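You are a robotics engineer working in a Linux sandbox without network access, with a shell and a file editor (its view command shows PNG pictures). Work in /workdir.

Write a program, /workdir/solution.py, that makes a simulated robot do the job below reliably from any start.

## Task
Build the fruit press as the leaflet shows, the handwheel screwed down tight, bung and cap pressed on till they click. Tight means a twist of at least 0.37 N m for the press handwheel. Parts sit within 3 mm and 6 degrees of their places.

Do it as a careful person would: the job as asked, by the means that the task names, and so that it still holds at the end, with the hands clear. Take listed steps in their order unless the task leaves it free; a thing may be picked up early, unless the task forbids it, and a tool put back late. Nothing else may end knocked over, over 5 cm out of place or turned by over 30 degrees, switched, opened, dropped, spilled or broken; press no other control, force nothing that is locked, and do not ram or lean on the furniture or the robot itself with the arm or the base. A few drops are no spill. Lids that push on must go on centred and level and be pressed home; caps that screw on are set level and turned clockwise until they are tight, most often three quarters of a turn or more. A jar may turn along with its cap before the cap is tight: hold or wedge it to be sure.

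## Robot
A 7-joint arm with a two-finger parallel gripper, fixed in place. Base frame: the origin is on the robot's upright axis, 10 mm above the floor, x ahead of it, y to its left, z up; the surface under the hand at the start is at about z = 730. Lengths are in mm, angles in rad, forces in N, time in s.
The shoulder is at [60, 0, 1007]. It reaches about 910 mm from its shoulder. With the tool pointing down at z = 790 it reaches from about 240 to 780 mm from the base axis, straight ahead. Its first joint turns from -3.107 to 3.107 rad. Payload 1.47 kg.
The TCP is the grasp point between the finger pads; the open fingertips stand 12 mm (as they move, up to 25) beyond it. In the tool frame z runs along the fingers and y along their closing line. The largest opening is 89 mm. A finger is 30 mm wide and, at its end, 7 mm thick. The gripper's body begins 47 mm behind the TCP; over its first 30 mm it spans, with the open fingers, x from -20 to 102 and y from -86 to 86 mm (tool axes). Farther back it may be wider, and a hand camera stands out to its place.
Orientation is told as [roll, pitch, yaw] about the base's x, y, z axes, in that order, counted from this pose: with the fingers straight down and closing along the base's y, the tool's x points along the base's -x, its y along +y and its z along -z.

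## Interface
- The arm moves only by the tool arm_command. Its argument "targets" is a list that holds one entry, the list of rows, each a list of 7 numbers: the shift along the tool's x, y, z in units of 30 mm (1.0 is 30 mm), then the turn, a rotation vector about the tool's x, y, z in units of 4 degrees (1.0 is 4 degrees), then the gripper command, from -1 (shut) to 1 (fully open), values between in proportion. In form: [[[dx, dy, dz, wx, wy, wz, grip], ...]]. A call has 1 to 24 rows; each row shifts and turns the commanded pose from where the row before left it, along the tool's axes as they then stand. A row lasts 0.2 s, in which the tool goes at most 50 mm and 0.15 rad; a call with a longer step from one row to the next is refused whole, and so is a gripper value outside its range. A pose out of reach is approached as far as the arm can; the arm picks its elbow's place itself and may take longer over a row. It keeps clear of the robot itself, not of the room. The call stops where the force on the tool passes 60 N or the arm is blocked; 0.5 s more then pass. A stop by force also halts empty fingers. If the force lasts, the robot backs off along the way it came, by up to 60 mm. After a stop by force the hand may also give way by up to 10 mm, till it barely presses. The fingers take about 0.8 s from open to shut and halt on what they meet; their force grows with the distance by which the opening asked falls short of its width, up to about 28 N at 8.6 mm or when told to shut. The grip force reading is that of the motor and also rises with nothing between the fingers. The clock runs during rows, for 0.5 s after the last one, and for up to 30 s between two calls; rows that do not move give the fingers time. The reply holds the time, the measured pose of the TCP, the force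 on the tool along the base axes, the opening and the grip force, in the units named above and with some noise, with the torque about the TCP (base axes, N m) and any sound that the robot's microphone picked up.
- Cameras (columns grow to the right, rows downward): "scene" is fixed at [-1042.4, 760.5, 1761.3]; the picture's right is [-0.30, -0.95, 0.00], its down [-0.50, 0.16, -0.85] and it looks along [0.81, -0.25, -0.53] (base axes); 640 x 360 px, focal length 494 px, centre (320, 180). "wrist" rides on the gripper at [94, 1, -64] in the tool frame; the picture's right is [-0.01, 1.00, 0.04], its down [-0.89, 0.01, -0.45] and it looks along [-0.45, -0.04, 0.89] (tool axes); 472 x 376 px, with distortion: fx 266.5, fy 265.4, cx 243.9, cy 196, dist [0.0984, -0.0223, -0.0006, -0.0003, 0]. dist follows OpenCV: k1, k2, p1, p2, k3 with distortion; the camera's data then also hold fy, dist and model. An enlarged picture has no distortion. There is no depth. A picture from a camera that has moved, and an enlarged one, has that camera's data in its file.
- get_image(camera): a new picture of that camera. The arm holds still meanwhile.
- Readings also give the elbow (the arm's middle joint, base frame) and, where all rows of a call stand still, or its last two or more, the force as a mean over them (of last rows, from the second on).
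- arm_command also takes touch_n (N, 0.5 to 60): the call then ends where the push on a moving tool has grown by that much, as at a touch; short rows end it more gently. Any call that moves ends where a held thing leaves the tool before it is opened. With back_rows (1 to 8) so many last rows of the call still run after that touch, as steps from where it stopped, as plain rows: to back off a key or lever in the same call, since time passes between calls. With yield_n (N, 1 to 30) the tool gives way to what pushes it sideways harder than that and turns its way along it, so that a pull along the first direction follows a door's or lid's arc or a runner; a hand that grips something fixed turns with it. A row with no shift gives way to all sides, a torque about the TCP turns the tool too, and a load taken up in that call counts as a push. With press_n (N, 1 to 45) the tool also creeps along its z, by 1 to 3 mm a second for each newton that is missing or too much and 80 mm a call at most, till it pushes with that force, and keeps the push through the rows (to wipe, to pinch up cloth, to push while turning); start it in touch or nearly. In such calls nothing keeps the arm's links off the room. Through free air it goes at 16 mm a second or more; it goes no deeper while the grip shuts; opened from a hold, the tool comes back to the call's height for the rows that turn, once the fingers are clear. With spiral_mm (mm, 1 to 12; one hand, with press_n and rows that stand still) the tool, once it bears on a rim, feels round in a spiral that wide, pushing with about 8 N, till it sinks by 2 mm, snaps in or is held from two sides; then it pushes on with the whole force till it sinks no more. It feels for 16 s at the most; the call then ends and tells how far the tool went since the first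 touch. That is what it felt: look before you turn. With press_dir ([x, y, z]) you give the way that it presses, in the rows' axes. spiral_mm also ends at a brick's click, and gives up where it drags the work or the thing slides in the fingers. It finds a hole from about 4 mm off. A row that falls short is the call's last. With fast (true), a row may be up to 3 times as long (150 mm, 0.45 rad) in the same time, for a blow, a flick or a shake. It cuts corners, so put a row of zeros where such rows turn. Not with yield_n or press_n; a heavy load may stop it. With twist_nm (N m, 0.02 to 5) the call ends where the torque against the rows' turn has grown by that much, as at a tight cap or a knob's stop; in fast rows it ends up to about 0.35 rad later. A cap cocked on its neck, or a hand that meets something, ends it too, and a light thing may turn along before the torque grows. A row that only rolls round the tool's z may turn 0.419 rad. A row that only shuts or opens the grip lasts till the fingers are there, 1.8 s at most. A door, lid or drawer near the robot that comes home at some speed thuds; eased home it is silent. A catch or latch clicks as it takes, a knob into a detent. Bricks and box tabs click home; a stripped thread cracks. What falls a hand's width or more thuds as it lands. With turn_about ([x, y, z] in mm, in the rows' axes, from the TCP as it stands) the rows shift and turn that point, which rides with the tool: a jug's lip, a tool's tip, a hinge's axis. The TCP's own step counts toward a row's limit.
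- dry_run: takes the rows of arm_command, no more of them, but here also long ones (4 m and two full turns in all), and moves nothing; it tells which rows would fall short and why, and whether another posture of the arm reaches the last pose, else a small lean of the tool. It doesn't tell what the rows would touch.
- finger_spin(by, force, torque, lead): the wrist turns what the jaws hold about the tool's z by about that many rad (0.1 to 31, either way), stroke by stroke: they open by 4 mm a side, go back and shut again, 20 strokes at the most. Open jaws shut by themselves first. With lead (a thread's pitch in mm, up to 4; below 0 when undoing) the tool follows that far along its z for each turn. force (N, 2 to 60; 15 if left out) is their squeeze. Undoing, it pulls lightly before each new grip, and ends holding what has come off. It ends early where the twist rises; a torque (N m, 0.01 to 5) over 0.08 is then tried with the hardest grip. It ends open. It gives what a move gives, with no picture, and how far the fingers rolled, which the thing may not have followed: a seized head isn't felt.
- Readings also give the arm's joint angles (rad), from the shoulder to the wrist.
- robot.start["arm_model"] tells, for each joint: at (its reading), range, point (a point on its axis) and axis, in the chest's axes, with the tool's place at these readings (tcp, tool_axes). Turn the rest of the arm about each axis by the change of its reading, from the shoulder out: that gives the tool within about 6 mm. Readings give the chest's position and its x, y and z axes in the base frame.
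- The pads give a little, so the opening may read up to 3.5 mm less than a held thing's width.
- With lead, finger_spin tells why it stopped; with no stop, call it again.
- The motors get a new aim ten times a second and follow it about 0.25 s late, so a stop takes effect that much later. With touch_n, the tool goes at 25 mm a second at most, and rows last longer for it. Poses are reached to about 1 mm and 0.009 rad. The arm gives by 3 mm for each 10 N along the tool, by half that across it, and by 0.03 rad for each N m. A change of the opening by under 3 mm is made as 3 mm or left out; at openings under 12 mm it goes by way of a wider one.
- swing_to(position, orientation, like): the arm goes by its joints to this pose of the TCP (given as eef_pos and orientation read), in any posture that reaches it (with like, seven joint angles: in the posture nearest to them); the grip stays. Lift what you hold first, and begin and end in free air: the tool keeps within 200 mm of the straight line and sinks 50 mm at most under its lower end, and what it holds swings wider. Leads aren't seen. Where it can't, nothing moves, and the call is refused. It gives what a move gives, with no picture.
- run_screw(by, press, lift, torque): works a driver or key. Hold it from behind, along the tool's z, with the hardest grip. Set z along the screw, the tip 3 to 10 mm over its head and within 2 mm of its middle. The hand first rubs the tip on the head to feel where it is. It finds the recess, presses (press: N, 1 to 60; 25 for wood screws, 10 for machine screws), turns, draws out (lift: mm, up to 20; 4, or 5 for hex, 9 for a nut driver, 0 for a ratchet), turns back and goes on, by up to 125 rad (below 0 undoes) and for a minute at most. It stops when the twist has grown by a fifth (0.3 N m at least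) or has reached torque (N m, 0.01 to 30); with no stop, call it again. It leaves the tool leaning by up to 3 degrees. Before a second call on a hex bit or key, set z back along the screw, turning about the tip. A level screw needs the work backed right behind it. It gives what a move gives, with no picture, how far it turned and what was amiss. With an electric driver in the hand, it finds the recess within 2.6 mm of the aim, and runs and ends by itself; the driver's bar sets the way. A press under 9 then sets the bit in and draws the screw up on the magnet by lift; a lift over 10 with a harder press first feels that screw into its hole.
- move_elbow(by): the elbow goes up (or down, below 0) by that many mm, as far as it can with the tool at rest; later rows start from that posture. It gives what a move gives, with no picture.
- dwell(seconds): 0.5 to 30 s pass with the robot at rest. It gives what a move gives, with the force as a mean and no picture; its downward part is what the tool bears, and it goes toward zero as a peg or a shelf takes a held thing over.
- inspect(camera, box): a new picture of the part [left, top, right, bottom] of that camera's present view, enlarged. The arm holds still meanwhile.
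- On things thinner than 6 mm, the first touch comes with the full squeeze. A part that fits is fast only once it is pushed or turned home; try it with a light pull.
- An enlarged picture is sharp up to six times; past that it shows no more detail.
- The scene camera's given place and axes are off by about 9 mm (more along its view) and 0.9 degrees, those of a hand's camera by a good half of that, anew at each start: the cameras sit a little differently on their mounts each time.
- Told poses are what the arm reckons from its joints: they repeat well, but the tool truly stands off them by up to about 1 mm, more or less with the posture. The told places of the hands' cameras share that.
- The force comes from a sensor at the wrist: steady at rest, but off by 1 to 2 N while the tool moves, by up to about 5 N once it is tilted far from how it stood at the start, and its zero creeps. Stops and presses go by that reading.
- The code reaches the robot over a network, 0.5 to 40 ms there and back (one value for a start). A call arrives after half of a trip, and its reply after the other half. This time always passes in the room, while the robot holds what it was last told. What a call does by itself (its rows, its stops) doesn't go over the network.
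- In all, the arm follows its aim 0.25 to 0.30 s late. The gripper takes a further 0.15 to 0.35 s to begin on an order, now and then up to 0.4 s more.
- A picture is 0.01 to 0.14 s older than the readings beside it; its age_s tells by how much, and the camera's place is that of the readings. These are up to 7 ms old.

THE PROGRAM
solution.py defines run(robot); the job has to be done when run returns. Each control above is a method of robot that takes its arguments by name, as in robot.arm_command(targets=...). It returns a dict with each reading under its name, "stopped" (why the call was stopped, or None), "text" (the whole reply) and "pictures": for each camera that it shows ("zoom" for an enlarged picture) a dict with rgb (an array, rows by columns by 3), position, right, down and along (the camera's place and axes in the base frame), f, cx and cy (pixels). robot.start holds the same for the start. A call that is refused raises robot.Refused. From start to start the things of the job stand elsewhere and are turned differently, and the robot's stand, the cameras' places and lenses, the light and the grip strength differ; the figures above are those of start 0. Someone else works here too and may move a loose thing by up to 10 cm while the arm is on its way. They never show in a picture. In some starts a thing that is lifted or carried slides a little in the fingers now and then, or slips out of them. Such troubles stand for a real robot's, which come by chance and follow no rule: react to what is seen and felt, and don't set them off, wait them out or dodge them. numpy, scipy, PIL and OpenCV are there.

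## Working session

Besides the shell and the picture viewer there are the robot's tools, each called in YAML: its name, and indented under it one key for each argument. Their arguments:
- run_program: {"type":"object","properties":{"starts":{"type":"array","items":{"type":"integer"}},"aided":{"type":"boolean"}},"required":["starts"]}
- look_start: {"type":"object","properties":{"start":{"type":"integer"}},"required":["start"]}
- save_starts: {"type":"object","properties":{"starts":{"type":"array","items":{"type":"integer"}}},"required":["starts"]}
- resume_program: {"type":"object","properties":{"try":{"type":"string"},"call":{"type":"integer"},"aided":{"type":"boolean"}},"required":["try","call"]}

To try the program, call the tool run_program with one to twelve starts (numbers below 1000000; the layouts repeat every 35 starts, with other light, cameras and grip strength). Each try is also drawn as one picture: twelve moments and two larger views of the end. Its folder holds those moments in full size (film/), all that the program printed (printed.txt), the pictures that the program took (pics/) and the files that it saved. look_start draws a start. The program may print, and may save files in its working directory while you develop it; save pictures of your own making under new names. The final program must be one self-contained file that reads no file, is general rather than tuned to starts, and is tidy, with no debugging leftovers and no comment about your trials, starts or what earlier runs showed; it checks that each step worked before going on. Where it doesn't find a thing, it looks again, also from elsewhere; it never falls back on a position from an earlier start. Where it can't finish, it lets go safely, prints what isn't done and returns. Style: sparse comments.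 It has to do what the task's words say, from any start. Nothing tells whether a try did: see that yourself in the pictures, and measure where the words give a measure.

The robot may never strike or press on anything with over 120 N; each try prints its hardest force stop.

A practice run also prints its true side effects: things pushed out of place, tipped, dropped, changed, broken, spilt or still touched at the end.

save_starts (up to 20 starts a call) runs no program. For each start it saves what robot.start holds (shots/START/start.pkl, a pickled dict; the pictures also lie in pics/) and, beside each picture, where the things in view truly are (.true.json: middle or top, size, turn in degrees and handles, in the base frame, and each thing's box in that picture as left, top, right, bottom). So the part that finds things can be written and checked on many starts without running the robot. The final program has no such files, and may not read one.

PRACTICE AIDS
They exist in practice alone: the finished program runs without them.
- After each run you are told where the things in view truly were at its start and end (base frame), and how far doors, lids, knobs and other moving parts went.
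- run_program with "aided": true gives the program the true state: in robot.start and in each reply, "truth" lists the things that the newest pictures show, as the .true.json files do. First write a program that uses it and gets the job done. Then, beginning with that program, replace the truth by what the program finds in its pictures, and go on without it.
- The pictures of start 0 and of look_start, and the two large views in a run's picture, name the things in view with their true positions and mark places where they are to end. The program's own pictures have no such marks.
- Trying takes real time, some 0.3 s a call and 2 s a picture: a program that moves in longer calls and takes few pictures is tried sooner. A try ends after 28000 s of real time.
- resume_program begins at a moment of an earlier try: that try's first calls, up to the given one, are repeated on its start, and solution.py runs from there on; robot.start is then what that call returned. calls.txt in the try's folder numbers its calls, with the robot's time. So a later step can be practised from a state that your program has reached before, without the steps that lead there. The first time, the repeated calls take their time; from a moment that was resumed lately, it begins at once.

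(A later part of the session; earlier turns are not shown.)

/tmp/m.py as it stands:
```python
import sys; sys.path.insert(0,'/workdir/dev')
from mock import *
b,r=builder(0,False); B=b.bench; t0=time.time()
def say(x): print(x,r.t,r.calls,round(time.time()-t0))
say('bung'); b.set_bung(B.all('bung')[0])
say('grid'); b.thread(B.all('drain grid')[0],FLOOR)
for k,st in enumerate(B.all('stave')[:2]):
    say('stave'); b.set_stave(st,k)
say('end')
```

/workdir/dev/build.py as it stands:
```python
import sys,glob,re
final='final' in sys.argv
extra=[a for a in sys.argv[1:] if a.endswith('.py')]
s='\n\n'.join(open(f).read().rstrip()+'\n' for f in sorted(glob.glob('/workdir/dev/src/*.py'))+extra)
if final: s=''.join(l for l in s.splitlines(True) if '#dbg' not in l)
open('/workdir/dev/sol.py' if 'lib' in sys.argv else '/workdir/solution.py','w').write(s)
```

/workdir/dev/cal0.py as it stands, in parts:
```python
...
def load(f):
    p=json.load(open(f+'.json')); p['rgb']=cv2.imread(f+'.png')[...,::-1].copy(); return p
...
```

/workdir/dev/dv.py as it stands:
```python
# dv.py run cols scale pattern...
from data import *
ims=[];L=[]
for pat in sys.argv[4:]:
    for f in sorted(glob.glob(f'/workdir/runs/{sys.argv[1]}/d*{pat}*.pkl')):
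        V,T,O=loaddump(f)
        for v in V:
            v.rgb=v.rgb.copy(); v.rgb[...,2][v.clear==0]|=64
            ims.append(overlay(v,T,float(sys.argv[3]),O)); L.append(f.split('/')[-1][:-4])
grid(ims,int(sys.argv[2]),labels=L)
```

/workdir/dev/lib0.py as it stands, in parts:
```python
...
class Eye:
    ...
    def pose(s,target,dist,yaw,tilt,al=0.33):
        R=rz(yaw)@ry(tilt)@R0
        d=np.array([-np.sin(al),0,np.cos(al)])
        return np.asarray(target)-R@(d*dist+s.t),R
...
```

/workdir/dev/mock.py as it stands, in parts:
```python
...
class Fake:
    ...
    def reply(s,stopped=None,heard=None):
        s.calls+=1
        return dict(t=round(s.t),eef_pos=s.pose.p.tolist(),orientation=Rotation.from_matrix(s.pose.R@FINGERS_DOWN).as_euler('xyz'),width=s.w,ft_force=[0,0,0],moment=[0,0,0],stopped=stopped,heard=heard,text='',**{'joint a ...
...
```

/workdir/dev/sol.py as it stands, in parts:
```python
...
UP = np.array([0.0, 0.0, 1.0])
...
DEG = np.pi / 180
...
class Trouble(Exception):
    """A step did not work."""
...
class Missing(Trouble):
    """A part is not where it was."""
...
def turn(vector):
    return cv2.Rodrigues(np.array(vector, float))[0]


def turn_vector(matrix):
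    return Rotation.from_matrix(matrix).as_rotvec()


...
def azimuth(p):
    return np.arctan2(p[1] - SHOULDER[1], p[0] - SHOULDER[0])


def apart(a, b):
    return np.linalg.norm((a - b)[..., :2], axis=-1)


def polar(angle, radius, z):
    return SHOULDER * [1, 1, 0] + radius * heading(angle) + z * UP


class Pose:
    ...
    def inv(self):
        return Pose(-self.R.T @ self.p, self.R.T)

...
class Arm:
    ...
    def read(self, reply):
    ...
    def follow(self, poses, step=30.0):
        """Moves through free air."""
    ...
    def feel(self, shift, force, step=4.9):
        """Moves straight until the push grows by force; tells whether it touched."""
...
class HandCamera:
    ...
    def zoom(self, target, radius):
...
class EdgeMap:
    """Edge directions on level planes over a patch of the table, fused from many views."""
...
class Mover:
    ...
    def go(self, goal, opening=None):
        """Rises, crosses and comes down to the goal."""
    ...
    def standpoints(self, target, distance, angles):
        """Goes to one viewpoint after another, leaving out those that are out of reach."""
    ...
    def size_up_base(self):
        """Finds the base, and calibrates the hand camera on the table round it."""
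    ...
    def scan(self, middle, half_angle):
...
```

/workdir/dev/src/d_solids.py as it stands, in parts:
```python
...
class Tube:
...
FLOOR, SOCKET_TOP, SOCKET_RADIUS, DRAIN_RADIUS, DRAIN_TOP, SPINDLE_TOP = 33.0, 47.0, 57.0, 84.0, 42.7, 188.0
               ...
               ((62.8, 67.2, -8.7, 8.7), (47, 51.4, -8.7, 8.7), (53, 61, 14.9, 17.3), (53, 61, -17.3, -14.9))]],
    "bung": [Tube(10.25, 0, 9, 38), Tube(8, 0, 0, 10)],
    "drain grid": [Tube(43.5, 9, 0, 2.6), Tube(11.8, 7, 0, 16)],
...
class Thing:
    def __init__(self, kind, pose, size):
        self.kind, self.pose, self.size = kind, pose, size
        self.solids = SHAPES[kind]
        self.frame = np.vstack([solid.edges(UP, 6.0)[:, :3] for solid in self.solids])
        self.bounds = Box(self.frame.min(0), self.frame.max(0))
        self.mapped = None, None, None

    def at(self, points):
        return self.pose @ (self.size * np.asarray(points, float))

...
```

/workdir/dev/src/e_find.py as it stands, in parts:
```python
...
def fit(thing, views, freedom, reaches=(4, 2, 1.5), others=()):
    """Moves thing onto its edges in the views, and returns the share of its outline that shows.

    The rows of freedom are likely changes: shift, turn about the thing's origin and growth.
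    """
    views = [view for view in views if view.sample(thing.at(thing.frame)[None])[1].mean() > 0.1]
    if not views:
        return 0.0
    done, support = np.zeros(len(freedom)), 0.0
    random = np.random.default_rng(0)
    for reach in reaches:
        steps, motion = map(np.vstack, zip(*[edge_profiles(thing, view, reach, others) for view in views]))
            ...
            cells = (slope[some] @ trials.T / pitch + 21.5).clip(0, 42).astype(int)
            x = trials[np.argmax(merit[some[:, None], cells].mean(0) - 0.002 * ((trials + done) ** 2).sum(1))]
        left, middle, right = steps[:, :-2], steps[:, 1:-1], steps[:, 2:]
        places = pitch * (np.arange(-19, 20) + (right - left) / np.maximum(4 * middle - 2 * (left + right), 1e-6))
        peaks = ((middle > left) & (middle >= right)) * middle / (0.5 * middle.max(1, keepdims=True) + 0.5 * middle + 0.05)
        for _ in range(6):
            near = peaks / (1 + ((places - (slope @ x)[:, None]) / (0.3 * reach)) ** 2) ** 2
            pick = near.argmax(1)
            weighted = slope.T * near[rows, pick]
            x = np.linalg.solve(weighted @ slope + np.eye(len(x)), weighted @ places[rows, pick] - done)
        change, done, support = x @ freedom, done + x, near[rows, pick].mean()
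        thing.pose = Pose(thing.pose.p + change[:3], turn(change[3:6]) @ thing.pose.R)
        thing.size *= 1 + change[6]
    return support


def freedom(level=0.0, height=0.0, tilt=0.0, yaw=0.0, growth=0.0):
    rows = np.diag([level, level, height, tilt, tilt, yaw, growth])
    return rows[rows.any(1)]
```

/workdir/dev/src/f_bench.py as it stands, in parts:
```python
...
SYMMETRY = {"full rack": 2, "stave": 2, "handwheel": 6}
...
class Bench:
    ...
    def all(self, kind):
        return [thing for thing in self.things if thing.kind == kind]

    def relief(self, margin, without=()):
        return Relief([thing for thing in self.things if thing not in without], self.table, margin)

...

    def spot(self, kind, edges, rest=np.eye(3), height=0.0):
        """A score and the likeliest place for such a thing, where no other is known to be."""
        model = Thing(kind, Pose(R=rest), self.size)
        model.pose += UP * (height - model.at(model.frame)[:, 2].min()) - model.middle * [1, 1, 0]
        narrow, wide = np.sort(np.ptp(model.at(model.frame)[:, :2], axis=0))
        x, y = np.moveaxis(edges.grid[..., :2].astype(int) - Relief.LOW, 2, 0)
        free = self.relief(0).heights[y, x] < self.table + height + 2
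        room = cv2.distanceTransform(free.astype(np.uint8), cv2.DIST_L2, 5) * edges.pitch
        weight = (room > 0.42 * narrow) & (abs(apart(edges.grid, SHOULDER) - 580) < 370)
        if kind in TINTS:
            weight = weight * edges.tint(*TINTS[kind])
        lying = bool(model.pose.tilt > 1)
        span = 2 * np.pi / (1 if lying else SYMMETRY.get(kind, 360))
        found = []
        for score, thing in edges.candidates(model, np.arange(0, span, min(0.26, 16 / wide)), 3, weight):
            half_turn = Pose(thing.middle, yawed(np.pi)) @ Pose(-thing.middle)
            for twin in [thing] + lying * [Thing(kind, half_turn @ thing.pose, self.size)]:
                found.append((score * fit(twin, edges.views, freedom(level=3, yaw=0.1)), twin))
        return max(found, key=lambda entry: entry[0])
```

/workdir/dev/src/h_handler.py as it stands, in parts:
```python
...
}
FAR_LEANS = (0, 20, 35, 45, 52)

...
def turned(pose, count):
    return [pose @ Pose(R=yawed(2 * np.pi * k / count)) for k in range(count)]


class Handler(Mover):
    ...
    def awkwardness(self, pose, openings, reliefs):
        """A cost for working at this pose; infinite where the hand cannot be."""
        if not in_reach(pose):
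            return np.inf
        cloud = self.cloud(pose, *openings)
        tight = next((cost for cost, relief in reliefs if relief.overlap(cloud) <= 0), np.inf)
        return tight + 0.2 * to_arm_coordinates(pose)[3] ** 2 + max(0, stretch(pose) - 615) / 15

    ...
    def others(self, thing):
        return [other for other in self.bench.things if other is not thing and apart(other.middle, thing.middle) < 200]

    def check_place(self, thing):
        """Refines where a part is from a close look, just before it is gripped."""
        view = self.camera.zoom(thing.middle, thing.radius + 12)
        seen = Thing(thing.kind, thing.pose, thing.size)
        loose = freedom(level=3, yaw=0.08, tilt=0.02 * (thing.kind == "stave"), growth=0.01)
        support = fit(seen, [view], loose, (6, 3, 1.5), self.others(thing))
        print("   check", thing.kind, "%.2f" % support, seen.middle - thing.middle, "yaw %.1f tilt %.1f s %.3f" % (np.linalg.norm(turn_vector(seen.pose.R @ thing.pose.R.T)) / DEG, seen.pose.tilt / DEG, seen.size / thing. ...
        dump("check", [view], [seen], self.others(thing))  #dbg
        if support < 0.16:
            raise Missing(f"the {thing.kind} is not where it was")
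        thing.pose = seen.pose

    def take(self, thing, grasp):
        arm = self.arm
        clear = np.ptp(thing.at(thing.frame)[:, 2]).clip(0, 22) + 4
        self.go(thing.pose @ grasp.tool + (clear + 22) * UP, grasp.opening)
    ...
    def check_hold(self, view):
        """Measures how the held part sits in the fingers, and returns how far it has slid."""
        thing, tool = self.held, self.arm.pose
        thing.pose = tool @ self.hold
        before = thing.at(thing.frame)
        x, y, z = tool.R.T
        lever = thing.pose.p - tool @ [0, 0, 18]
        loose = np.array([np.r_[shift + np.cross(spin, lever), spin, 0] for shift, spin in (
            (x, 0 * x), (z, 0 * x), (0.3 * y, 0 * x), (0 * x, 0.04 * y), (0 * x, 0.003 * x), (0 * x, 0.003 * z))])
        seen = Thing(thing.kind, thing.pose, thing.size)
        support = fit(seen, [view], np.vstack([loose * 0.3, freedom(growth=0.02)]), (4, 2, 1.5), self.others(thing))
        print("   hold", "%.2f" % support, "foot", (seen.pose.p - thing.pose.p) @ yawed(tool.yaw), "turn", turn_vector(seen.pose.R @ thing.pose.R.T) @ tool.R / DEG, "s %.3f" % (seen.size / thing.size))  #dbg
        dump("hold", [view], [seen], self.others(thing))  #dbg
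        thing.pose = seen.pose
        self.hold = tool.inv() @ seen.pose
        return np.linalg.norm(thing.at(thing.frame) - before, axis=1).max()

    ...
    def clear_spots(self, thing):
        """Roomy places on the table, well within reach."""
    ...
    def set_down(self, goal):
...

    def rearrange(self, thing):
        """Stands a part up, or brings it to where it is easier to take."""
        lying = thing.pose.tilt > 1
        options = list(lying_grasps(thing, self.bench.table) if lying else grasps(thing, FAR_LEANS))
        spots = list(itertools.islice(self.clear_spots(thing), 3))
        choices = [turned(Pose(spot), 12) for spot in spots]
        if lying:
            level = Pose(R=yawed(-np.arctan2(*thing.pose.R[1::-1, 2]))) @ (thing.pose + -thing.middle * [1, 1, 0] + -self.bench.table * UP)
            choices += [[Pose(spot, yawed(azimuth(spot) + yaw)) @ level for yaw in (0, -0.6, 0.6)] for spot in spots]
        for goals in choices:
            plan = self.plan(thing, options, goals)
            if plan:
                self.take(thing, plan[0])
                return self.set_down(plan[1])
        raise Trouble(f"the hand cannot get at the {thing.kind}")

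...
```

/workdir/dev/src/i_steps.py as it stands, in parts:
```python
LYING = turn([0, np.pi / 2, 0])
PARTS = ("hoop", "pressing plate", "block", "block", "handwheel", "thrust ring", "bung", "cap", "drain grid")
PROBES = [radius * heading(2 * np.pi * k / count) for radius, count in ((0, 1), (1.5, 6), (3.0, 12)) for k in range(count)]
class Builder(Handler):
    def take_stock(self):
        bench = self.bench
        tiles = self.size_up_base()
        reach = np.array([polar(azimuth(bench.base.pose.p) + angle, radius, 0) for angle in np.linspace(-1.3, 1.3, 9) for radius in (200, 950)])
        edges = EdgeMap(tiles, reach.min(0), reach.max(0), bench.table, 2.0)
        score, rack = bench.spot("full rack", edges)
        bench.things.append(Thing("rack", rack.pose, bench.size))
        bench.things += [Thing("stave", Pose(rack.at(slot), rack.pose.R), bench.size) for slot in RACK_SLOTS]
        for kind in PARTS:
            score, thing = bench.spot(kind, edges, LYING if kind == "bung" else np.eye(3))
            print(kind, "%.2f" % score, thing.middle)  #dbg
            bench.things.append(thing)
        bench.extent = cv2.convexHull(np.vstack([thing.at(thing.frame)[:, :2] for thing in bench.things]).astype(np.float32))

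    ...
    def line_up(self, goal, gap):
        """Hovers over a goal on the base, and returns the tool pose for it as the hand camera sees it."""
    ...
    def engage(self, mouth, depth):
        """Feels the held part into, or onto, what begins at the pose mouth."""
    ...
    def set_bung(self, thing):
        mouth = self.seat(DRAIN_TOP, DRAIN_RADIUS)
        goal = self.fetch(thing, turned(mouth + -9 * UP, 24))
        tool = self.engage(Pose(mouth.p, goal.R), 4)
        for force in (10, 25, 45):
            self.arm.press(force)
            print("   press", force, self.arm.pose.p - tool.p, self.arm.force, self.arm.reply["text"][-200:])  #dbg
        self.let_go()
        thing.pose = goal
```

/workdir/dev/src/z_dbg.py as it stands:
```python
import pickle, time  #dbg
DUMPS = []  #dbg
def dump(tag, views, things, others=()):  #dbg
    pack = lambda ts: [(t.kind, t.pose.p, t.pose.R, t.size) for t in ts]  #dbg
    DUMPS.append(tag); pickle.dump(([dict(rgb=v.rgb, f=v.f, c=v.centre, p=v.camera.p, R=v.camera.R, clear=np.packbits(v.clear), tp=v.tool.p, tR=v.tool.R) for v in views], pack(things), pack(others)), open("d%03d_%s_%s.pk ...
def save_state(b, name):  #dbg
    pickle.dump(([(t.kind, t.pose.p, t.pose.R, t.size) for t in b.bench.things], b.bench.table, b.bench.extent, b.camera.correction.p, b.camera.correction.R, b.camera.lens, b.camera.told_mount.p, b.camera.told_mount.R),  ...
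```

View /tmp/z.png

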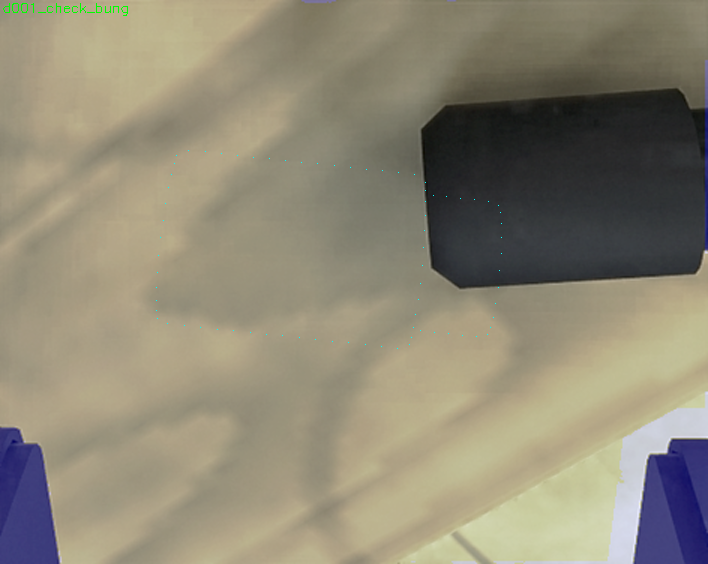

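```bash
cd /workdir && python3 - <<'E'
p='dev/src/d_solids.py'; s=open(p).read()
s=s.replace("[Tube(10.25, 0, 9, 38), Tube(8, 0, 0, 10)]","[Tube(10.25, 0, 9, 36), Tube(8, 0, 0, 38)]")
open(p,'w').write(s)
p='dev/src/f_bench.py'; s=open(p).read()
s=s.replace("def spot(self, kind, edges, rest=np.eye(3), height=0.0):","def spot(self, kind, edges, rest=np.eye(3), height=0.0, without=()):").replace("free = self.relief(0).heights","free = self.relief(0, without).heights")
open(p,'w').write(s)
p='dev/src/h_handler.py'; s=open(p).read()
s=s.replace('''        view = self.camera.zoom(thing.middle, thing.radius + 12)
        seen = Thing(thing.kind, thing.pose, thing.size)
''','''        view = self.camera.zoom(thing.middle, thing.radius + 22)
        seen = Thing(thing.kind, thing.pose, thing.size)
        if thing.kind != "stave":
            edges = EdgeMap([view], thing.middle - thing.radius - 25, thing.middle + thing.radius + 25, self.bench.table)
            height = thing.at(thing.frame)[:, 2].min() - self.bench.table
            score, seen = self.bench.spot(thing.kind, edges, thing.pose.R, height, [thing])
            print("   spot %.2f" % score)  #dbg
            if score < FOUND or apart(seen.middle, thing.middle) > 7:
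                dump("gone", [view], [seen])  #dbg
                raise Missing(f"the {thing.kind} is not where it was")
            seen.pose = min(turned(seen.pose, SYMMETRY.get(thing.kind, 1)), key=lambda pose: -np.trace(pose.R.T @ thing.pose.R))
''').replace('''        thing.pose = seen.pose

    def take(''','''        change = np.linalg.norm(turn_vector(seen.pose.R @ thing.pose.R.T))
        thing.pose = seen.pose
        if change > 0.2:
            raise Trouble(f"the {thing.kind} is turned otherwise than it seemed")

    def look_for(self, thing, near):
        """Finds a part again that was moved or has fallen."""
        bench = self.bench
        near = near * [1, 1, 0] + bench.table * UP
        views = [self.camera.zoom(near, 170) for _ in self.standpoints(near, 330, [(1.2, 0.3), (0, 0), (-1.2, 0.3)])]
        for everywhere in (False, True):
            edges = self.table_edges(self.scan(azimuth(bench.base.pose.p), 80 * DEG)) if everywhere else EdgeMap(views, near - 190, near + 190, bench.table)
            found = [bench.spot(thing.kind, edges, rest, 0.0, [thing]) for rest in RESTS.get(thing.kind, [np.eye(3)])]
            score, seen = max(found, key=lambda entry: entry[0])
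            print("   look_for", thing.kind, ["%.2f" % f[0] for f in found], seen.middle, seen.middle - near)  #dbg
            dump("look", views, [seen])  #dbg
            if score > FOUND:
                thing.pose = seen.pose
                return
        raise Trouble(f"the {thing.kind} cannot be found")

    def table_edges(self, tiles):
        middle = azimuth(self.bench.base.pose.p)
        reach = np.array([polar(middle + angle, radius, 0) for angle in np.linspace(-1.3, 1.3, 9) for radius in (200, 950)])
        return EdgeMap(tiles, reach.min(0), reach.max(0), self.bench.table, 2.0)

    def take(''').replace("FAR_LEANS =",'''LYING, ON_EDGE = turn([0, np.pi / 2, 0]), turn([np.pi / 2, 0, 0])
RESTS = {"bung": [LYING, np.eye(3)], "cap": [np.eye(3), LYING], "stave": [LYING, ON_EDGE, np.eye(3)]}
FOUND = 0.05
FAR_LEANS =''')
open(p,'w').write(s)
p='dev/src/i_steps.py'; s=open(p).read()
s=s.replace("LYING = turn([0, np.pi / 2, 0])\n","")
a=s.index("        tiles = self.size_up_base()"); b=s.index("        score, rack =")
s=s[:a]+"        edges = self.table_edges(self.size_up_base())\n"+s[b:]
s+='''
    def attempt(self, step, thing, *details):
        """Does a step, and sets about it anew after a mishap."""
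        for tries_left in range(5, -1, -1):
            try:
                if self.held:
                    self.put_aside()
                return step(thing, *details)
            except Trouble as trouble:
                print(f"{thing.kind}: {trouble}")
                if not tries_left:
                    raise
                if isinstance(trouble, Dropped):
                    self.held = None
                    self.look_for(thing, self.arm.pose.p)
                elif isinstance(trouble, Missing):
                    self.look_for(thing, thing.middle)
'''
open(p,'w').write(s)
p='dev/src/h_handler.py'; s=open(p).read()
s=s.replace('''    def rearrange(''','''    def put_aside(self):
        """Stands the held part on a clear patch of the table."""
        reliefs = [(0, self.bench.relief(4, [self.held]))]
        goals = [goal for spot in itertools.islice(self.clear_spots(self.held), 3) for goal in turned(Pose(spot), 12)]
        self.set_down(min(goals, key=lambda goal: self.awkwardness(goal @ self.hold.inv() + 3 * UP, [self.arm.width + 8], reliefs)))

    def rearrange(''')
open(p,'w').write(s)
E
cat >> dev/src/z_dbg.py <<'E'
def load_state(robot, name):  #dbg
    T, table, extent, cp, cR, lens, mp, mR = pickle.load(open(name, "rb")); robot.start["pictures"] = {"wrist": lens}  #dbg
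    b = Builder(robot); B = b.bench; B.things = [Thing(k, Pose(p, R), s) for k, p, R, s in T]; B.base = B.things[0]; B.size = B.base.size; B.table = table; B.extent = extent  #dbg
    b.camera.correction = Pose(cp, cR); b.camera.told_mount = Pose(mp, mR); b.arm.grip = b.arm.width / 44.5 - 1; return b  #dbg
E
cat > dev/e12.py <<'E'
def run(robot):
    b=Builder(robot); t0=time.time()
    b.take_stock(); save_state(b,'state.pkl'); B=b.bench
    def say(x): print(x,b.arm.reply['t'],round(time.time()-t0),round(time.process_time()))
    say('bung'); b.attempt(b.set_bung,B.all('bung')[0])
    say('grid'); b.attempt(b.thread,B.all('drain grid')[0],FLOOR)
    for k,st in enumerate(B.all('stave')):
        say('stave'); b.attempt(b.set_stave,st,k)
    b.go(b.arm.aim+UP*100); say('end'); save_state(b,'end.pkl')
E
python3 /tmp/m.py 2>&1 | tail -3; python3 dev/build.py dev/e12.py && python3 -c "import solution"
```

```text
    seen = view.sample(self.grid[::8, ::8])[1] | view.sample(self.grid[::8, ::8] + 100 * UP)[1]
           ^^^^^^^^^^^
AttributeError: 'NoneType' object has no attribute 'sample'
```

run_program:
  starts: [0]

```text
start 0: the program crashed; ended at 192 s after 161 calls; force stops 0; side effects: none; picture: runs/022_start0/film.png
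truly, at the start (base frame, mm): oak stave middle [-2.0, 480.0, 782.0], turned -103.0 degrees; oak stave middle [40.0, 470.0, 782.0], turned -103.0 degrees; oak stave middle [82.0, 461.0, 782.0], turned -103.0 degrees; oak stave middle [123.0, 451.0, 782.0], turned -103.0 degrees; oak stave middle [165.0, 442.0, 782.0], turned -103.0 degrees; oak stave middle [13.0, 543.0, 782.0], turned -103.0 degrees; oak stave middle [54.0, 534.0, 782.0], turned -103.0 degrees; oak stave middle [96.0, 524.0, 782.0], turned -103.0 degrees; oak stave middle [138.0, 515.0, 782.0], turned -103.0 degrees; oak stave middle [179.0, 505.0, 782.0], turned -103.0 degrees; basket hoop middle [464.0, 130.0, 741.0], turned -166.0 degrees; drain grid middle [600.0, -76.0, 739.0], turned -120.0 degrees; pressing plate middle [797.0, 195.0, 761.0], turned -133.0 degrees; pressing block middle [705.0, -110.0, 741.0], turned -142.0 degrees; pressing block middle [644.0, 24.0, 741.0], turned 125.0 degrees; thrust ring middle [267.0, 198.0, 734.0], turned -125.0 degrees
truly, at the end (base frame, mm): oak stave middle [-2.0, 480.0, 782.0], turned -103.0 degrees; oak stave middle [40.0, 470.0, 782.0], turned -103.0 degrees; oak stave middle [82.0, 461.0, 782.0], turned -103.0 degrees; oak stave middle [123.0, 451.0, 782.0], turned -103.0 degrees; oak stave middle [165.0, 442.0, 782.0], turned -103.0 degrees; oak stave middle [13.0, 543.0, 782.0], turned -103.0 degrees; oak stave middle [54.0, 534.0, 782.0], turned -103.0 degrees; oak stave middle [96.0, 524.0, 782.0], turned -103.0 degrees; oak stave middle [138.0, 515.0, 782.0], turned -103.0 degrees; oak stave middle [179.0, 505.0, 782.0], turned -103.0 degrees; basket hoop middle [464.0, 130.0, 741.0], turned -166.0 degrees; drain grid middle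 [600.0, -76.0, 739.0], turned -120.0 degrees; pressing plate middle [797.0, 195.0, 761.0], turned -133.0 degrees; pressing block middle [705.0, -110.0, 741.0], turned -142.0 degrees; pressing block middle [644.0, 24.0, 741.0], turned 125.0 degrees; thrust ring middle [267.0, 198.0, 734.0], turned -125.0 degrees
nsform(free.astype(np.uint8), cv2.DIST_L2, 5) * edges.pitch
   spot 0.16
   check bung 0.41 [ 0.3  1.5 -0. ] yaw 176.2 tilt 90.0 s 1.000
bung: the bung is turned otherwise than it seemed
   plan 5.8 [  1.5 368.6 761.3  -1.3  -0.5  -0.1] [  1.1 538.4 761.3   1.    0.4  -0.3]
   spot 0.27
   check bung 0.65 [-1. -1.  0.] yaw 176.6 tilt 90.0 s 1.002
bung: the bung is turned otherwise than it seemed
   plan 5.9 [  1.5 367.2 757.   -1.4   0.   -0. ] [  1.1 537.9 757.   -1.    0.   -0. ]
   spot 0.27
   check bung 0.67 [-0.2 -0.   0. ] yaw 0.0 tilt 90.0 s 1.001
   grip w 35.7 of 38.7 [ 0.4  0.1 -0.3] [-0.  -0.2  0.7]
   hold 0.82 foot [-0.2  0.   0.2] turn [-0.  0. -0.] s 1.014
   down [-0.1  0.   0.1]
   plan 2.7 [  1.1 545.4 762.3   0.6  -0.3   0.5] [  1.1 516.4 759.1  -0.1  -0.1  -1. ]
   spot 0.06
bung: the bung is not where it was
   look_for bung ['0.17', '0.04'] [288.6 489.2 741. ] [ 3.6  0.6 10.2]
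   plan 2.7 [  1.1 547.4 762.3   0.6  -0.3   0.5] [  1.1 516.4 759.1  -0.1  -0.1  -1. ]
   spot 0.06
bung: the bung is not where it was
   look_for bung ['0.17', '0.04'] [288.6 489.1 741. ] [-0.1 -0.  10.2]
   plan 2.7 [  1.1 547.4 762.3   0.6  -0.3   0.5] [  1.1 516.4 759.1  -0.1  -0.1  -1. ]
   spot 0.06
bung: the bung is not where it was
   look_for bung ['0.16', '0.04'] [288.6 489.3 741. ] [ 0.   0.2 10.2]
   plan 2.7 [  1.1 547.5 762.3   0.6  -0.3   0.5] [  1.1 516.4 759.1  -0.1  -0.1  -1. ]
   spot 0.05
bung: the bung is not where it was
Traceback (most recent call last):
  File "solution.py", line 1302, in run
    say('bung'); b.attempt(b.set_bung,B.all('bung')[0])
                 ~~~~~~~~~^^^^^^^^^^^^^^^^^^^^^^^^^^^^^
  File "solution.py", line 1273, in attempt
    return step(thing, *details)
  File "solution.py", line 1259, in set_bung
    goal = self.fetch(thing, turned(mouth + -9 * UP, 24))
  File "solution.py", line 1180, in fetch
    self.rearrange(thing)
    ~~~~~~~~~~~~~~^^^^^^^
  File "solution.py", line 1169, in rearrange
    self.take(thing, plan[0])
    ~~~~~~~~~^^^^^^^^^^^^^^^^
  File "solution.py", line 1090, in take
    self.check_place(thing)
    ~~~~~~~~~~~~~~~~^^^^^^^
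  File "solution.py", line 1052, in check_place
    raise Missing(f"the {thing.kind} is not where it was")
<run_path>.Missing: the bung is not where it was
```

```bash
cd /workdir && sed -n 10,22p runs/022_start0/printed.txt; ls runs/022_start0/*.pkl | xargs -n1 basename | tr '\n' ' '; python3 dev/dv.py 022_start0 4 0.8 check hold 00?_gone
```

```text
drain grid 0.26 [600.5 -77.  738.9]
bung 56.3 79 29
   plan 6.1 [  1.5 366.7 761.3   1.8  -0.6  -0.1] [  1.1 538.3 761.3   1.   -0.5   0.3]
solution.py:818: RuntimeWarning: overflow encountered in multiply
  room = cv2.distanceTransform(free.astype(np.uint8), cv2.DIST_L2, 5) * edges.pitch
   spot 0.16
   check bung 0.41 [ 0.3  1.5 -0. ] yaw 176.2 tilt 90.0 s 1.000
bung: the bung is turned otherwise than it seemed
   plan 5.8 [  1.5 368.6 761.3  -1.3  -0.5  -0.1] [  1.1 538.4 761.3   1.    0.4  -0.3]
   spot 0.27
   check bung 0.65 [-1. -1.  0.] yaw 176.6 tilt 90.0 s 1.002
bung: the bung is turned otherwise than it seemed
   plan 5.9 [  1.5 367.2 757.   -1.4   0.   -0. ] [  1.1 537.9 757.   -1.    0.   -0. ]
d001_check_bung.pkl d002_check_bung.pkl d003_check_bung.pkl d004_hold_bung.pkl d005_gone_bung.pkl d006_look_bung.pkl d007_gone_bung.pkl d008_look_bung.pkl d009_gone_bung.pkl d010_look_bung.pkl d011_gone_bung.pkl state.pkl 
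```

View /tmp/z.png

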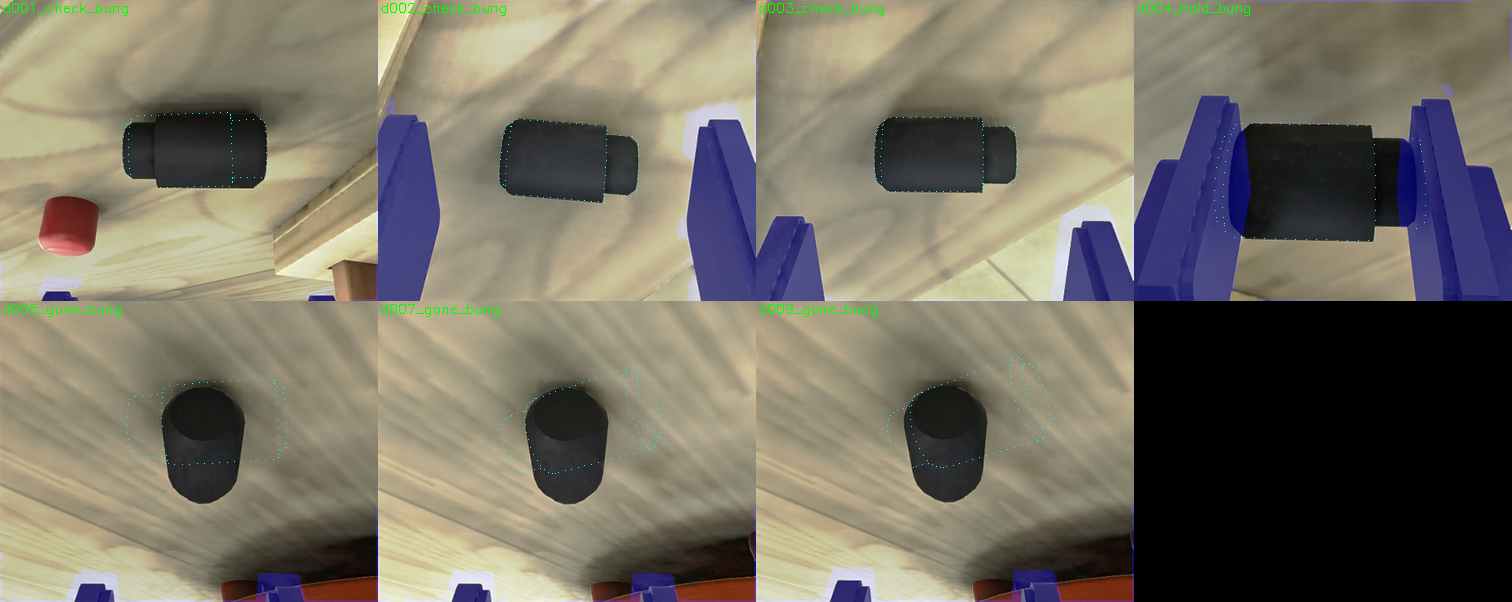

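```bash
cd /workdir && python3 - <<'E'
p='dev/src/f_bench.py'; s=open(p).read()
s=s.replace("cv2.DIST_L2, 5) * edges.pitch\n        weight = (room > 0.42 * narrow)","cv2.DIST_L2, 5)\n        weight = (room > 0.42 * narrow / edges.pitch)")
open(p,'w').write(s)
p='dev/src/d_solids.py'; s=open(p).read()
s=s.replace("        self.mapped = None, None, None\n","        self.mapped = None, None, None\n        self.faint = False\n").replace("[Tube(10.25, 0, 9, 36), Tube(8, 0, 0, 38)]","[Tube(10.35, 0, 9, 36), Tube(8, 0, 1.2, 38), Tube(6.8, 0, 0, 5)]")
open(p,'w').write(s)
p='dev/src/h_handler.py'; s=open(p).read()
a=s.index("    def check_place("); b=s.index("    def look_for(")
s=s[:a]+'''    def check_place(self, thing):
        """Refines where a part is from a close look, just before it is gripped."""
        view = self.camera.zoom(thing.middle, thing.radius + 12)
        seen = Thing(thing.kind, thing.pose, thing.size)
        turns = thing.kind in SYMMETRY or thing.pose.tilt > 1
        loose = freedom(level=0.6, height=0.2, yaw=0.05 * turns, tilt=0.005 * (thing.kind == "stave"), growth=0.01)
        support = fit(seen, [view], loose, (7, 3, 1.5), self.others(thing))
        print("   check", thing.kind, "%.2f" % support, seen.middle - thing.middle, "yaw %.1f tilt %.1f s %.3f" % (np.linalg.norm(turn_vector(seen.pose.R @ thing.pose.R.T)) / DEG, seen.pose.tilt / DEG, seen.size / thing.size))  #dbg
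        dump("check", [view], [seen], self.others(thing))  #dbg
        if support < (0.15 if thing.faint else 0.4):
            raise Missing(f"the {thing.kind} does not show where it was")
        thing.pose = Pose(thing.pose.p, seen.pose.R)
        thing.pose += (seen.middle - thing.middle) * [1, 1, 0]

'''+s[b:]
s=s.replace('''                thing.pose = seen.pose
                return
''','''                thing.faint = apart(seen.middle, thing.middle) < 4
                thing.pose = seen.pose
                return
''')
open(p,'w').write(s)
p='dev/src/e_find.py'; s=open(p).read()
s=s.replace('''    The rows of freedom are likely changes: shift, turn about the thing's origin and growth.''','''    The rows of freedom are likely changes: shift, turn about the thing's origin and growth.''')
s=s.replace("x = np.linalg.solve(weighted @ slope + np.eye(len(x)), weighted @ places[rows, pick] - done)","x = np.linalg.solve(weighted @ slope + np.eye(len(x)), weighted @ places[rows, pick] - done)").replace("weighted = slope.T * near[rows, pick]\n","weighted = slope.T * near[rows, pick] * 200 / len(rows)\n")
open(p,'w').write(s)
p='dev/src/h_handler.py'; s=open(p).read()
s=s.replace("freedom(level=0.6, height=0.2, yaw=0.05 * turns, tilt=0.005 * (","freedom(level=2, height=0.6, yaw=0.08 * turns, tilt=0.015 * (").replace("np.vstack([loose * 0.3,","np.vstack([loose,")
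open(p,'w').write(s)
E
python3 /tmp/m.py 2>&1 | tail -1; python3 dev/build.py dev/e12.py && python3 -c "import solution"
```

```text
end 115.70000000000074 88 4
```

run_program:
  starts: [0]

```text
start 0: the program crashed; ended at 522 s after 415 calls; force stops 0; side effects: press bung is still touched; picture: runs/023_start0/film.png
truly, at the start (base frame, mm): oak stave middle [-2.0, 480.0, 782.0], turned -103.0 degrees; oak stave middle [40.0, 470.0, 782.0], turned -103.0 degrees; oak stave middle [82.0, 461.0, 782.0], turned -103.0 degrees; oak stave middle [123.0, 451.0, 782.0], turned -103.0 degrees; oak stave middle [165.0, 442.0, 782.0], turned -103.0 degrees; oak stave middle [13.0, 543.0, 782.0], turned -103.0 degrees; oak stave middle [54.0, 534.0, 782.0], turned -103.0 degrees; oak stave middle [96.0, 524.0, 782.0], turned -103.0 degrees; oak stave middle [138.0, 515.0, 782.0], turned -103.0 degrees; oak stave middle [179.0, 505.0, 782.0], turned -103.0 degrees; basket hoop middle [464.0, 130.0, 741.0], turned -166.0 degrees; drain grid middle [600.0, -76.0, 739.0], turned -120.0 degrees; pressing plate middle [797.0, 195.0, 761.0], turned -133.0 degrees; pressing block middle [705.0, -110.0, 741.0], turned -142.0 degrees; pressing block middle [644.0, 24.0, 741.0], turned 125.0 degrees; thrust ring middle [267.0, 198.0, 734.0], turned -125.0 degrees
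truly, at the end (base frame, mm): oak stave middle [-2.0, 480.0, 782.0], turned -103.0 degrees; oak stave middle [40.0, 470.0, 782.0], turned -103.0 degrees; oak stave middle [82.0, 461.0, 782.0], turned -103.0 degrees; oak stave middle [123.0, 451.0, 782.0], turned -103.0 degrees; oak stave middle [165.0, 442.0, 782.0], turned -103.0 degrees; oak stave middle [13.0, 543.0, 782.0], turned -103.0 degrees; oak stave middle [54.0, 534.0, 782.0], turned -103.0 degrees; oak stave middle [96.0, 524.0, 782.0], turned -103.0 degrees; oak stave middle [138.0, 515.0, 782.0], turned -103.0 degrees; oak stave middle [179.0, 505.0, 782.0], turned -103.0 degrees; basket hoop middle [464.0, 130.0, 741.0], turned -166.0 degrees; drain grid middle [600.0, -76.0, 739.0], turned -120.0 degrees; pressing plate middle [797.0, 195.0, 761.0], turned -133.0 degrees; pressing block middle [705.0, -110.0, 741.0], turned -142.0 degrees; pressing block middle [644.0, 24.0, 741.0], turned 125.0 degrees; thrust ring middle [267.0, 198.0, 734.0], turned -125.0 degrees
 [-1.  -2.7  0.4] [0.2 0.3 0. ]
   probe [ 1.5 -2.6  0. ] True [ 0.5 -2.6  0.6] [-0.1  0.1  0.2]
   probe [ 2.6 -1.5  0. ] True [ 1.8 -3.   0.8] [0.1 0.1 0.2]
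bung: the bung would not go in
   hold 0.59 foot [ 0.2 -0.1 -0.7] turn [-0.  -0.2 -0. ] s 0.983
   down [0.3 0.  1.1]
   plan 3.5 [  1.1 605.  776.5  -0.    0.    0. ] [  0.7 414.6 810.9  -0.1   0.    0. ]
   check bung 0.58 [ 0.5  0.3 -0.1] yaw 0.0 tilt 0.0 s 0.999
   grip w 19.7 of 20.8 [ 0.5  0.5 -0.1] [ 0.1 -0.   0.1]
   hold 0.53 foot [-0.5  0.   0.1] turn [ 0.  -0.4  0. ] s 0.995
   base 0.54 [0.1 0.2 0.1] -0.01
   probe [0. 0. 0.] True [ 0.1 -0.3 -1.5] [-0.5 -0.5 -0.7]
   probe [1.5 0.  0. ] True [ 1.6 -0.7 -0. ] [0.2 0.1 0.6]
   probe [0.8 1.3 0. ] True [1.8 0.6 0.2] [0.2 0.  0.5]
   probe [-0.7  1.3  0. ] True [ 0.1  0.6 -1.1] [ 0.6 -1.2 -0.1]
   probe [-1.5  0.   0. ] True [-0.7  0.4 -1.5] [ 1.1 -0.2 -0.1]
   probe [-0.8 -1.3  0. ] True [-0.7 -0.4 -0.7] [0.5 0.  0.2]
   probe [ 0.8 -1.3  0. ] True [ 0.  -0.7 -1.3] [-0.6  0.5 -0.2]
   probe [3. 0. 0.] True [ 2.5 -1.8  1.2] [ 0.  -0.2  0.3]
   probe [2.6 1.5 0. ] True [3.4 0.1 1.1] [ 0.1 -0.1  0.2]
   probe [1.5 2.6 0. ] True [2.7 1.1 1.1] [ 0.  -0.1  0.5]
   probe [0. 3. 0.] True [1.9 2.  1.1] [ 0.1 -0.3  0.1]
   probe [-1.5  2.6  0. ] True [0.7 2.3 0.4] [ 0.2 -0.2  0.2]
   probe [-2.6  1.5  0. ] True [-0.7  2.5  0.6] [ 0.5 -0.2  0.1]
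   probe [-3.  0.  0.] True [-1.3  1.6  0.2] [ 0.5 -0.1  0.2]
   probe [-2.6 -1.5  0. ] True [-1.8  0.1 -0.6] [0.6 0.3 0.2]
   probe [-1.5 -2.6  0. ] True [-1.7 -1.2 -0.5] [0.7 0.3 0.2]
   probe [-0. -3.  0.] True [-0.8 -2.   0.1] [ 0.2  0.9 -0.2]
   probe [ 1.5 -2.6  0. ] True [ 0.1 -2.7  0.7] [0.1 0.1 0.2]
   probe [ 2.6 -1.5  0. ] True [ 1.5 -2.8  1. ] [-0.1  0.   0.1]
bung: the bung would not go in
Traceback (most recent call last):
  File "solution.py", line 1294, in run
    say('bung'); b.attempt(b.set_bung,B.all('bung')[0])
                 ~~~~~~~~~^^^^^^^^^^^^^^^^^^^^^^^^^^^^^
  File "solution.py", line 1265, in attempt
    return step(thing, *details)
  File "solution.py", line 1252, in set_bung
    tool = self.engage(Pose(mouth.p, goal.R), 4)
  File "solution.py", line 1219, in engage
    raise Trouble(f"the {self.held.kind} would not go in")
<run_path>.Trouble: the bung would not go in
```

```bash
cd /workdir && sed -n 11,32p runs/023_start0/printed.txt | cut -c1-130; python3 - <<'E'
p='dev/src/i_steps.py'; s=open(p).read()
s=s.replace('''        tool = self.engage(Pose(mouth.p, goal.R), 4)
''','''        tool = self.line_up(Pose(mouth.p, goal.R), 10)
        self.arm.follow([tool + 3.5 * UP], 8)
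        self.arm.feel(-12 * UP, 4, 1.5)
''').replace('self.arm.reply["text"][-200:]','self.arm.reply["stopped"]')
open(p,'w').write(s)
E
sed -i 's/for tries_left in range(5, -1, -1)/for tries_left in range(2, -1, -1)/' dev/src/i_steps.py; python3 dev/build.py dev/e12.py && python3 -c "import solution"
```

```text
bung 57.5 79 28
   plan 6.1 [  1.5 367.3 761.2   1.8  -0.6  -0.1] [  1.1 538.3 761.2   1.   -0.5   0.3]
   check bung 0.70 [-0.3  0.  -0.1] yaw 0.9 tilt 90.0 s 0.999
   grip w 35.7 of 38.6 [-0.3  0.2 -1.1] [-0.3 -0.1  0.4]
   hold 0.84 foot [-0.4 -0.3  0.5] turn [0.  0.2 0. ] s 1.016
   down [ 0.3 -0.3  0.3]
   plan 2.7 [  1.1 545.4 762.2  -0.6   0.3   0.5] [  1.1 516.6 759.   -0.1  -0.1  -1. ]
   check bung 0.62 [-1.2  2.  -0. ] yaw 0.2 tilt 90.0 s 0.999
   grip w 19.7 of 20.8 [-0.3 -0.1  0.3] [-0.1  0.1  0.4]
   hold 0.60 foot [-0.   0.1 -0.2] turn [ 0. -0. -0.] s 0.986
   down [-1.  -0.8 -0.2]
   plan 3.5 [  1.1 537.9 776.5  -0.1   0.    0. ] [  0.7 414.6 810.9  -0.1   0.    0. ]
   check bung 0.59 [-0.7 -0.3 -0. ] yaw 0.0 tilt 0.0 s 0.998
   grip w 19.7 of 20.8 [-0.  -0.2  0. ] [ 0.2 -0.2  0.5]
bung: it slipped out of the fingers
   look_for bung ['0.07', '0.19'] [299.5 467.1 750. ] [-26.6  42.6  19.3]
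   plan 3.5 [  1.1 525.  776.5  -0.    0.    0. ] [  0.7 414.6 810.9  -0.1   0.    0. ]
   check bung 0.58 [ 0.3  0.5 -0.1] yaw 0.0 tilt 0.0 s 0.999
   grip w 19.7 of 20.8 [-0.4  0.5 -0.7] [-0.   0.   0.2]
   hold 0.57 foot [-0.3  0.   0.1] turn [ 0.  -0.4 -0. ] s 0.997
   base 0.53 [0.2 0.3 0.2] -0.01
   probe [0. 0. 0.] True [-0.1 -0.5 -2.2] [-0.2 -2.2 -2. ]
```

run_program:
  starts: [0]

```text
start 0: the program crashed; ended at 184 s after 208 calls; force stops 1, the hardest at 60 N; side effects: none; picture: runs/024_start0/film.png
truly, at the start (base frame, mm): oak stave middle [-2.0, 480.0, 782.0], turned -103.0 degrees; oak stave middle [40.0, 470.0, 782.0], turned -103.0 degrees; oak stave middle [82.0, 461.0, 782.0], turned -103.0 degrees; oak stave middle [123.0, 451.0, 782.0], turned -103.0 degrees; oak stave middle [165.0, 442.0, 782.0], turned -103.0 degrees; oak stave middle [13.0, 543.0, 782.0], turned -103.0 degrees; oak stave middle [54.0, 534.0, 782.0], turned -103.0 degrees; oak stave middle [96.0, 524.0, 782.0], turned -103.0 degrees; oak stave middle [138.0, 515.0, 782.0], turned -103.0 degrees; oak stave middle [179.0, 505.0, 782.0], turned -103.0 degrees; basket hoop middle [464.0, 130.0, 741.0], turned -166.0 degrees; drain grid middle [600.0, -76.0, 739.0], turned -120.0 degrees; pressing plate middle [797.0, 195.0, 761.0], turned -133.0 degrees; pressing block middle [705.0, -110.0, 741.0], turned -142.0 degrees; pressing block middle [644.0, 24.0, 741.0], turned 125.0 degrees; thrust ring middle [267.0, 198.0, 734.0], turned -125.0 degrees
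truly, at the end (base frame, mm): oak stave middle [-2.0, 480.0, 782.0], turned -103.0 degrees; oak stave middle [40.0, 470.0, 782.0], turned -103.0 degrees; oak stave middle [82.0, 461.0, 782.0], turned -103.0 degrees; oak stave middle [123.0, 451.0, 782.0], turned -103.0 degrees; oak stave middle [165.0, 442.0, 782.0], turned -103.0 degrees; oak stave middle [13.0, 543.0, 782.0], turned -103.0 degrees; oak stave middle [54.0, 534.0, 782.0], turned -103.0 degrees; oak stave middle [96.0, 524.0, 782.0], turned -103.0 degrees; oak stave middle [138.0, 515.0, 782.0], turned -103.0 degrees; oak stave middle [179.0, 505.0, 782.0], turned -103.0 degrees; basket hoop middle [464.0, 130.0, 741.0], turned -166.0 degrees; drain grid middle [420.0, 339.0, 773.0], turned -60.0 degrees; pressing plate middle [797.0, 195.0, 761.0], turned -133.0 degrees; pressing block middle [705.0, -110.0, 741.0], turned -142.0 degrees; thrust ring middle [267.0, 198.0, 734.0], turned -125.0 degrees; spindle cap middle [165.0, 319.0, 740.0], turned 76.0 degrees
 of the arm reaches the 
   dry would fall short: row 5, 6, 7, 8, 9, 10, 11, 12 (row 5: joint 1 at its end (1 is at the shoulder); short by 10.0 mm and 0.017 rad; another posture of the arm reaches the 
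   dry would fall short: row 6, 7, 8, 9, 10, 11 (row 6: joint 1 at its end (1 is at the shoulder); short by 19.0 mm and 0.035 rad; another posture of the arm reaches the last po
   dry would fall short: row 6, 7, 8, 9, 10, 11 (row 6: joint 1 at its end (1 is at the shoulder); short by 19.0 mm and 0.035 rad; another posture of the arm reaches the last po
   dry would fall short: row 4, 5, 6, 7, 8, 9, 10, 11, 12 (row 4: joint 1 at its end (1 is at the shoulder); short by 10.0 mm and 0.035 rad; another posture of the arm reaches t
   dry would fall short: row 4, 5, 6, 7, 8, 9, 10, 11, 12 (row 4: joint 1 at its end (1 is at the shoulder); short by 10.0 mm and 0.035 rad; another posture of the arm reaches t
   dry would fall short: row 5, 6, 7, 8, 9, 10, 11, 12 (row 5: joint 1 at its end (1 is at the shoulder); short by 10.0 mm and 0.017 rad; another posture of the arm reaches the 
   dry would fall short: row 5, 6, 7, 8, 9, 10, 11, 12 (row 5: joint 1 at its end (1 is at the shoulder); short by 10.0 mm and 0.017 rad; another posture of the arm reaches the 
   dry would fall short: row 6, 7, 8, 9, 10, 11 (row 6: joint 1 at its end (1 is at the shoulder); short by 19.0 mm and 0.035 rad; another posture of the arm reaches the last po
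   dry would fall short: row 6, 7, 8, 9, 10, 11 (row 6: joint 1 at its end (1 is at the shoulder); short by 19.0 mm and 0.035 rad; another posture of the arm reaches the last po
stave: the hand cannot get at the stave
Traceback (most recent call last):
  File "solution.py", line 1299, in run
    say('stave'); b.attempt(b.set_stave,st,k)
                  ~~~~~~~~~^^^^^^^^^^^^^^^^^^
  File "solution.py", line 1267, in attempt
    return step(thing, *details)
  File "solution.py", line 1242, in set_stave
    goal = self.fetch(thing, turned(seat, 2), self.bench.all("stave"))
  File "solution.py", line 1172, in fetch
    self.rearrange(thing)
    ~~~~~~~~~~~~~~^^^^^^^
  File "solution.py", line 1163, in rearrange
    raise Trouble(f"the hand cannot get at the {thing.kind}")
<run_path>.Trouble: the hand cannot get at the stave
```

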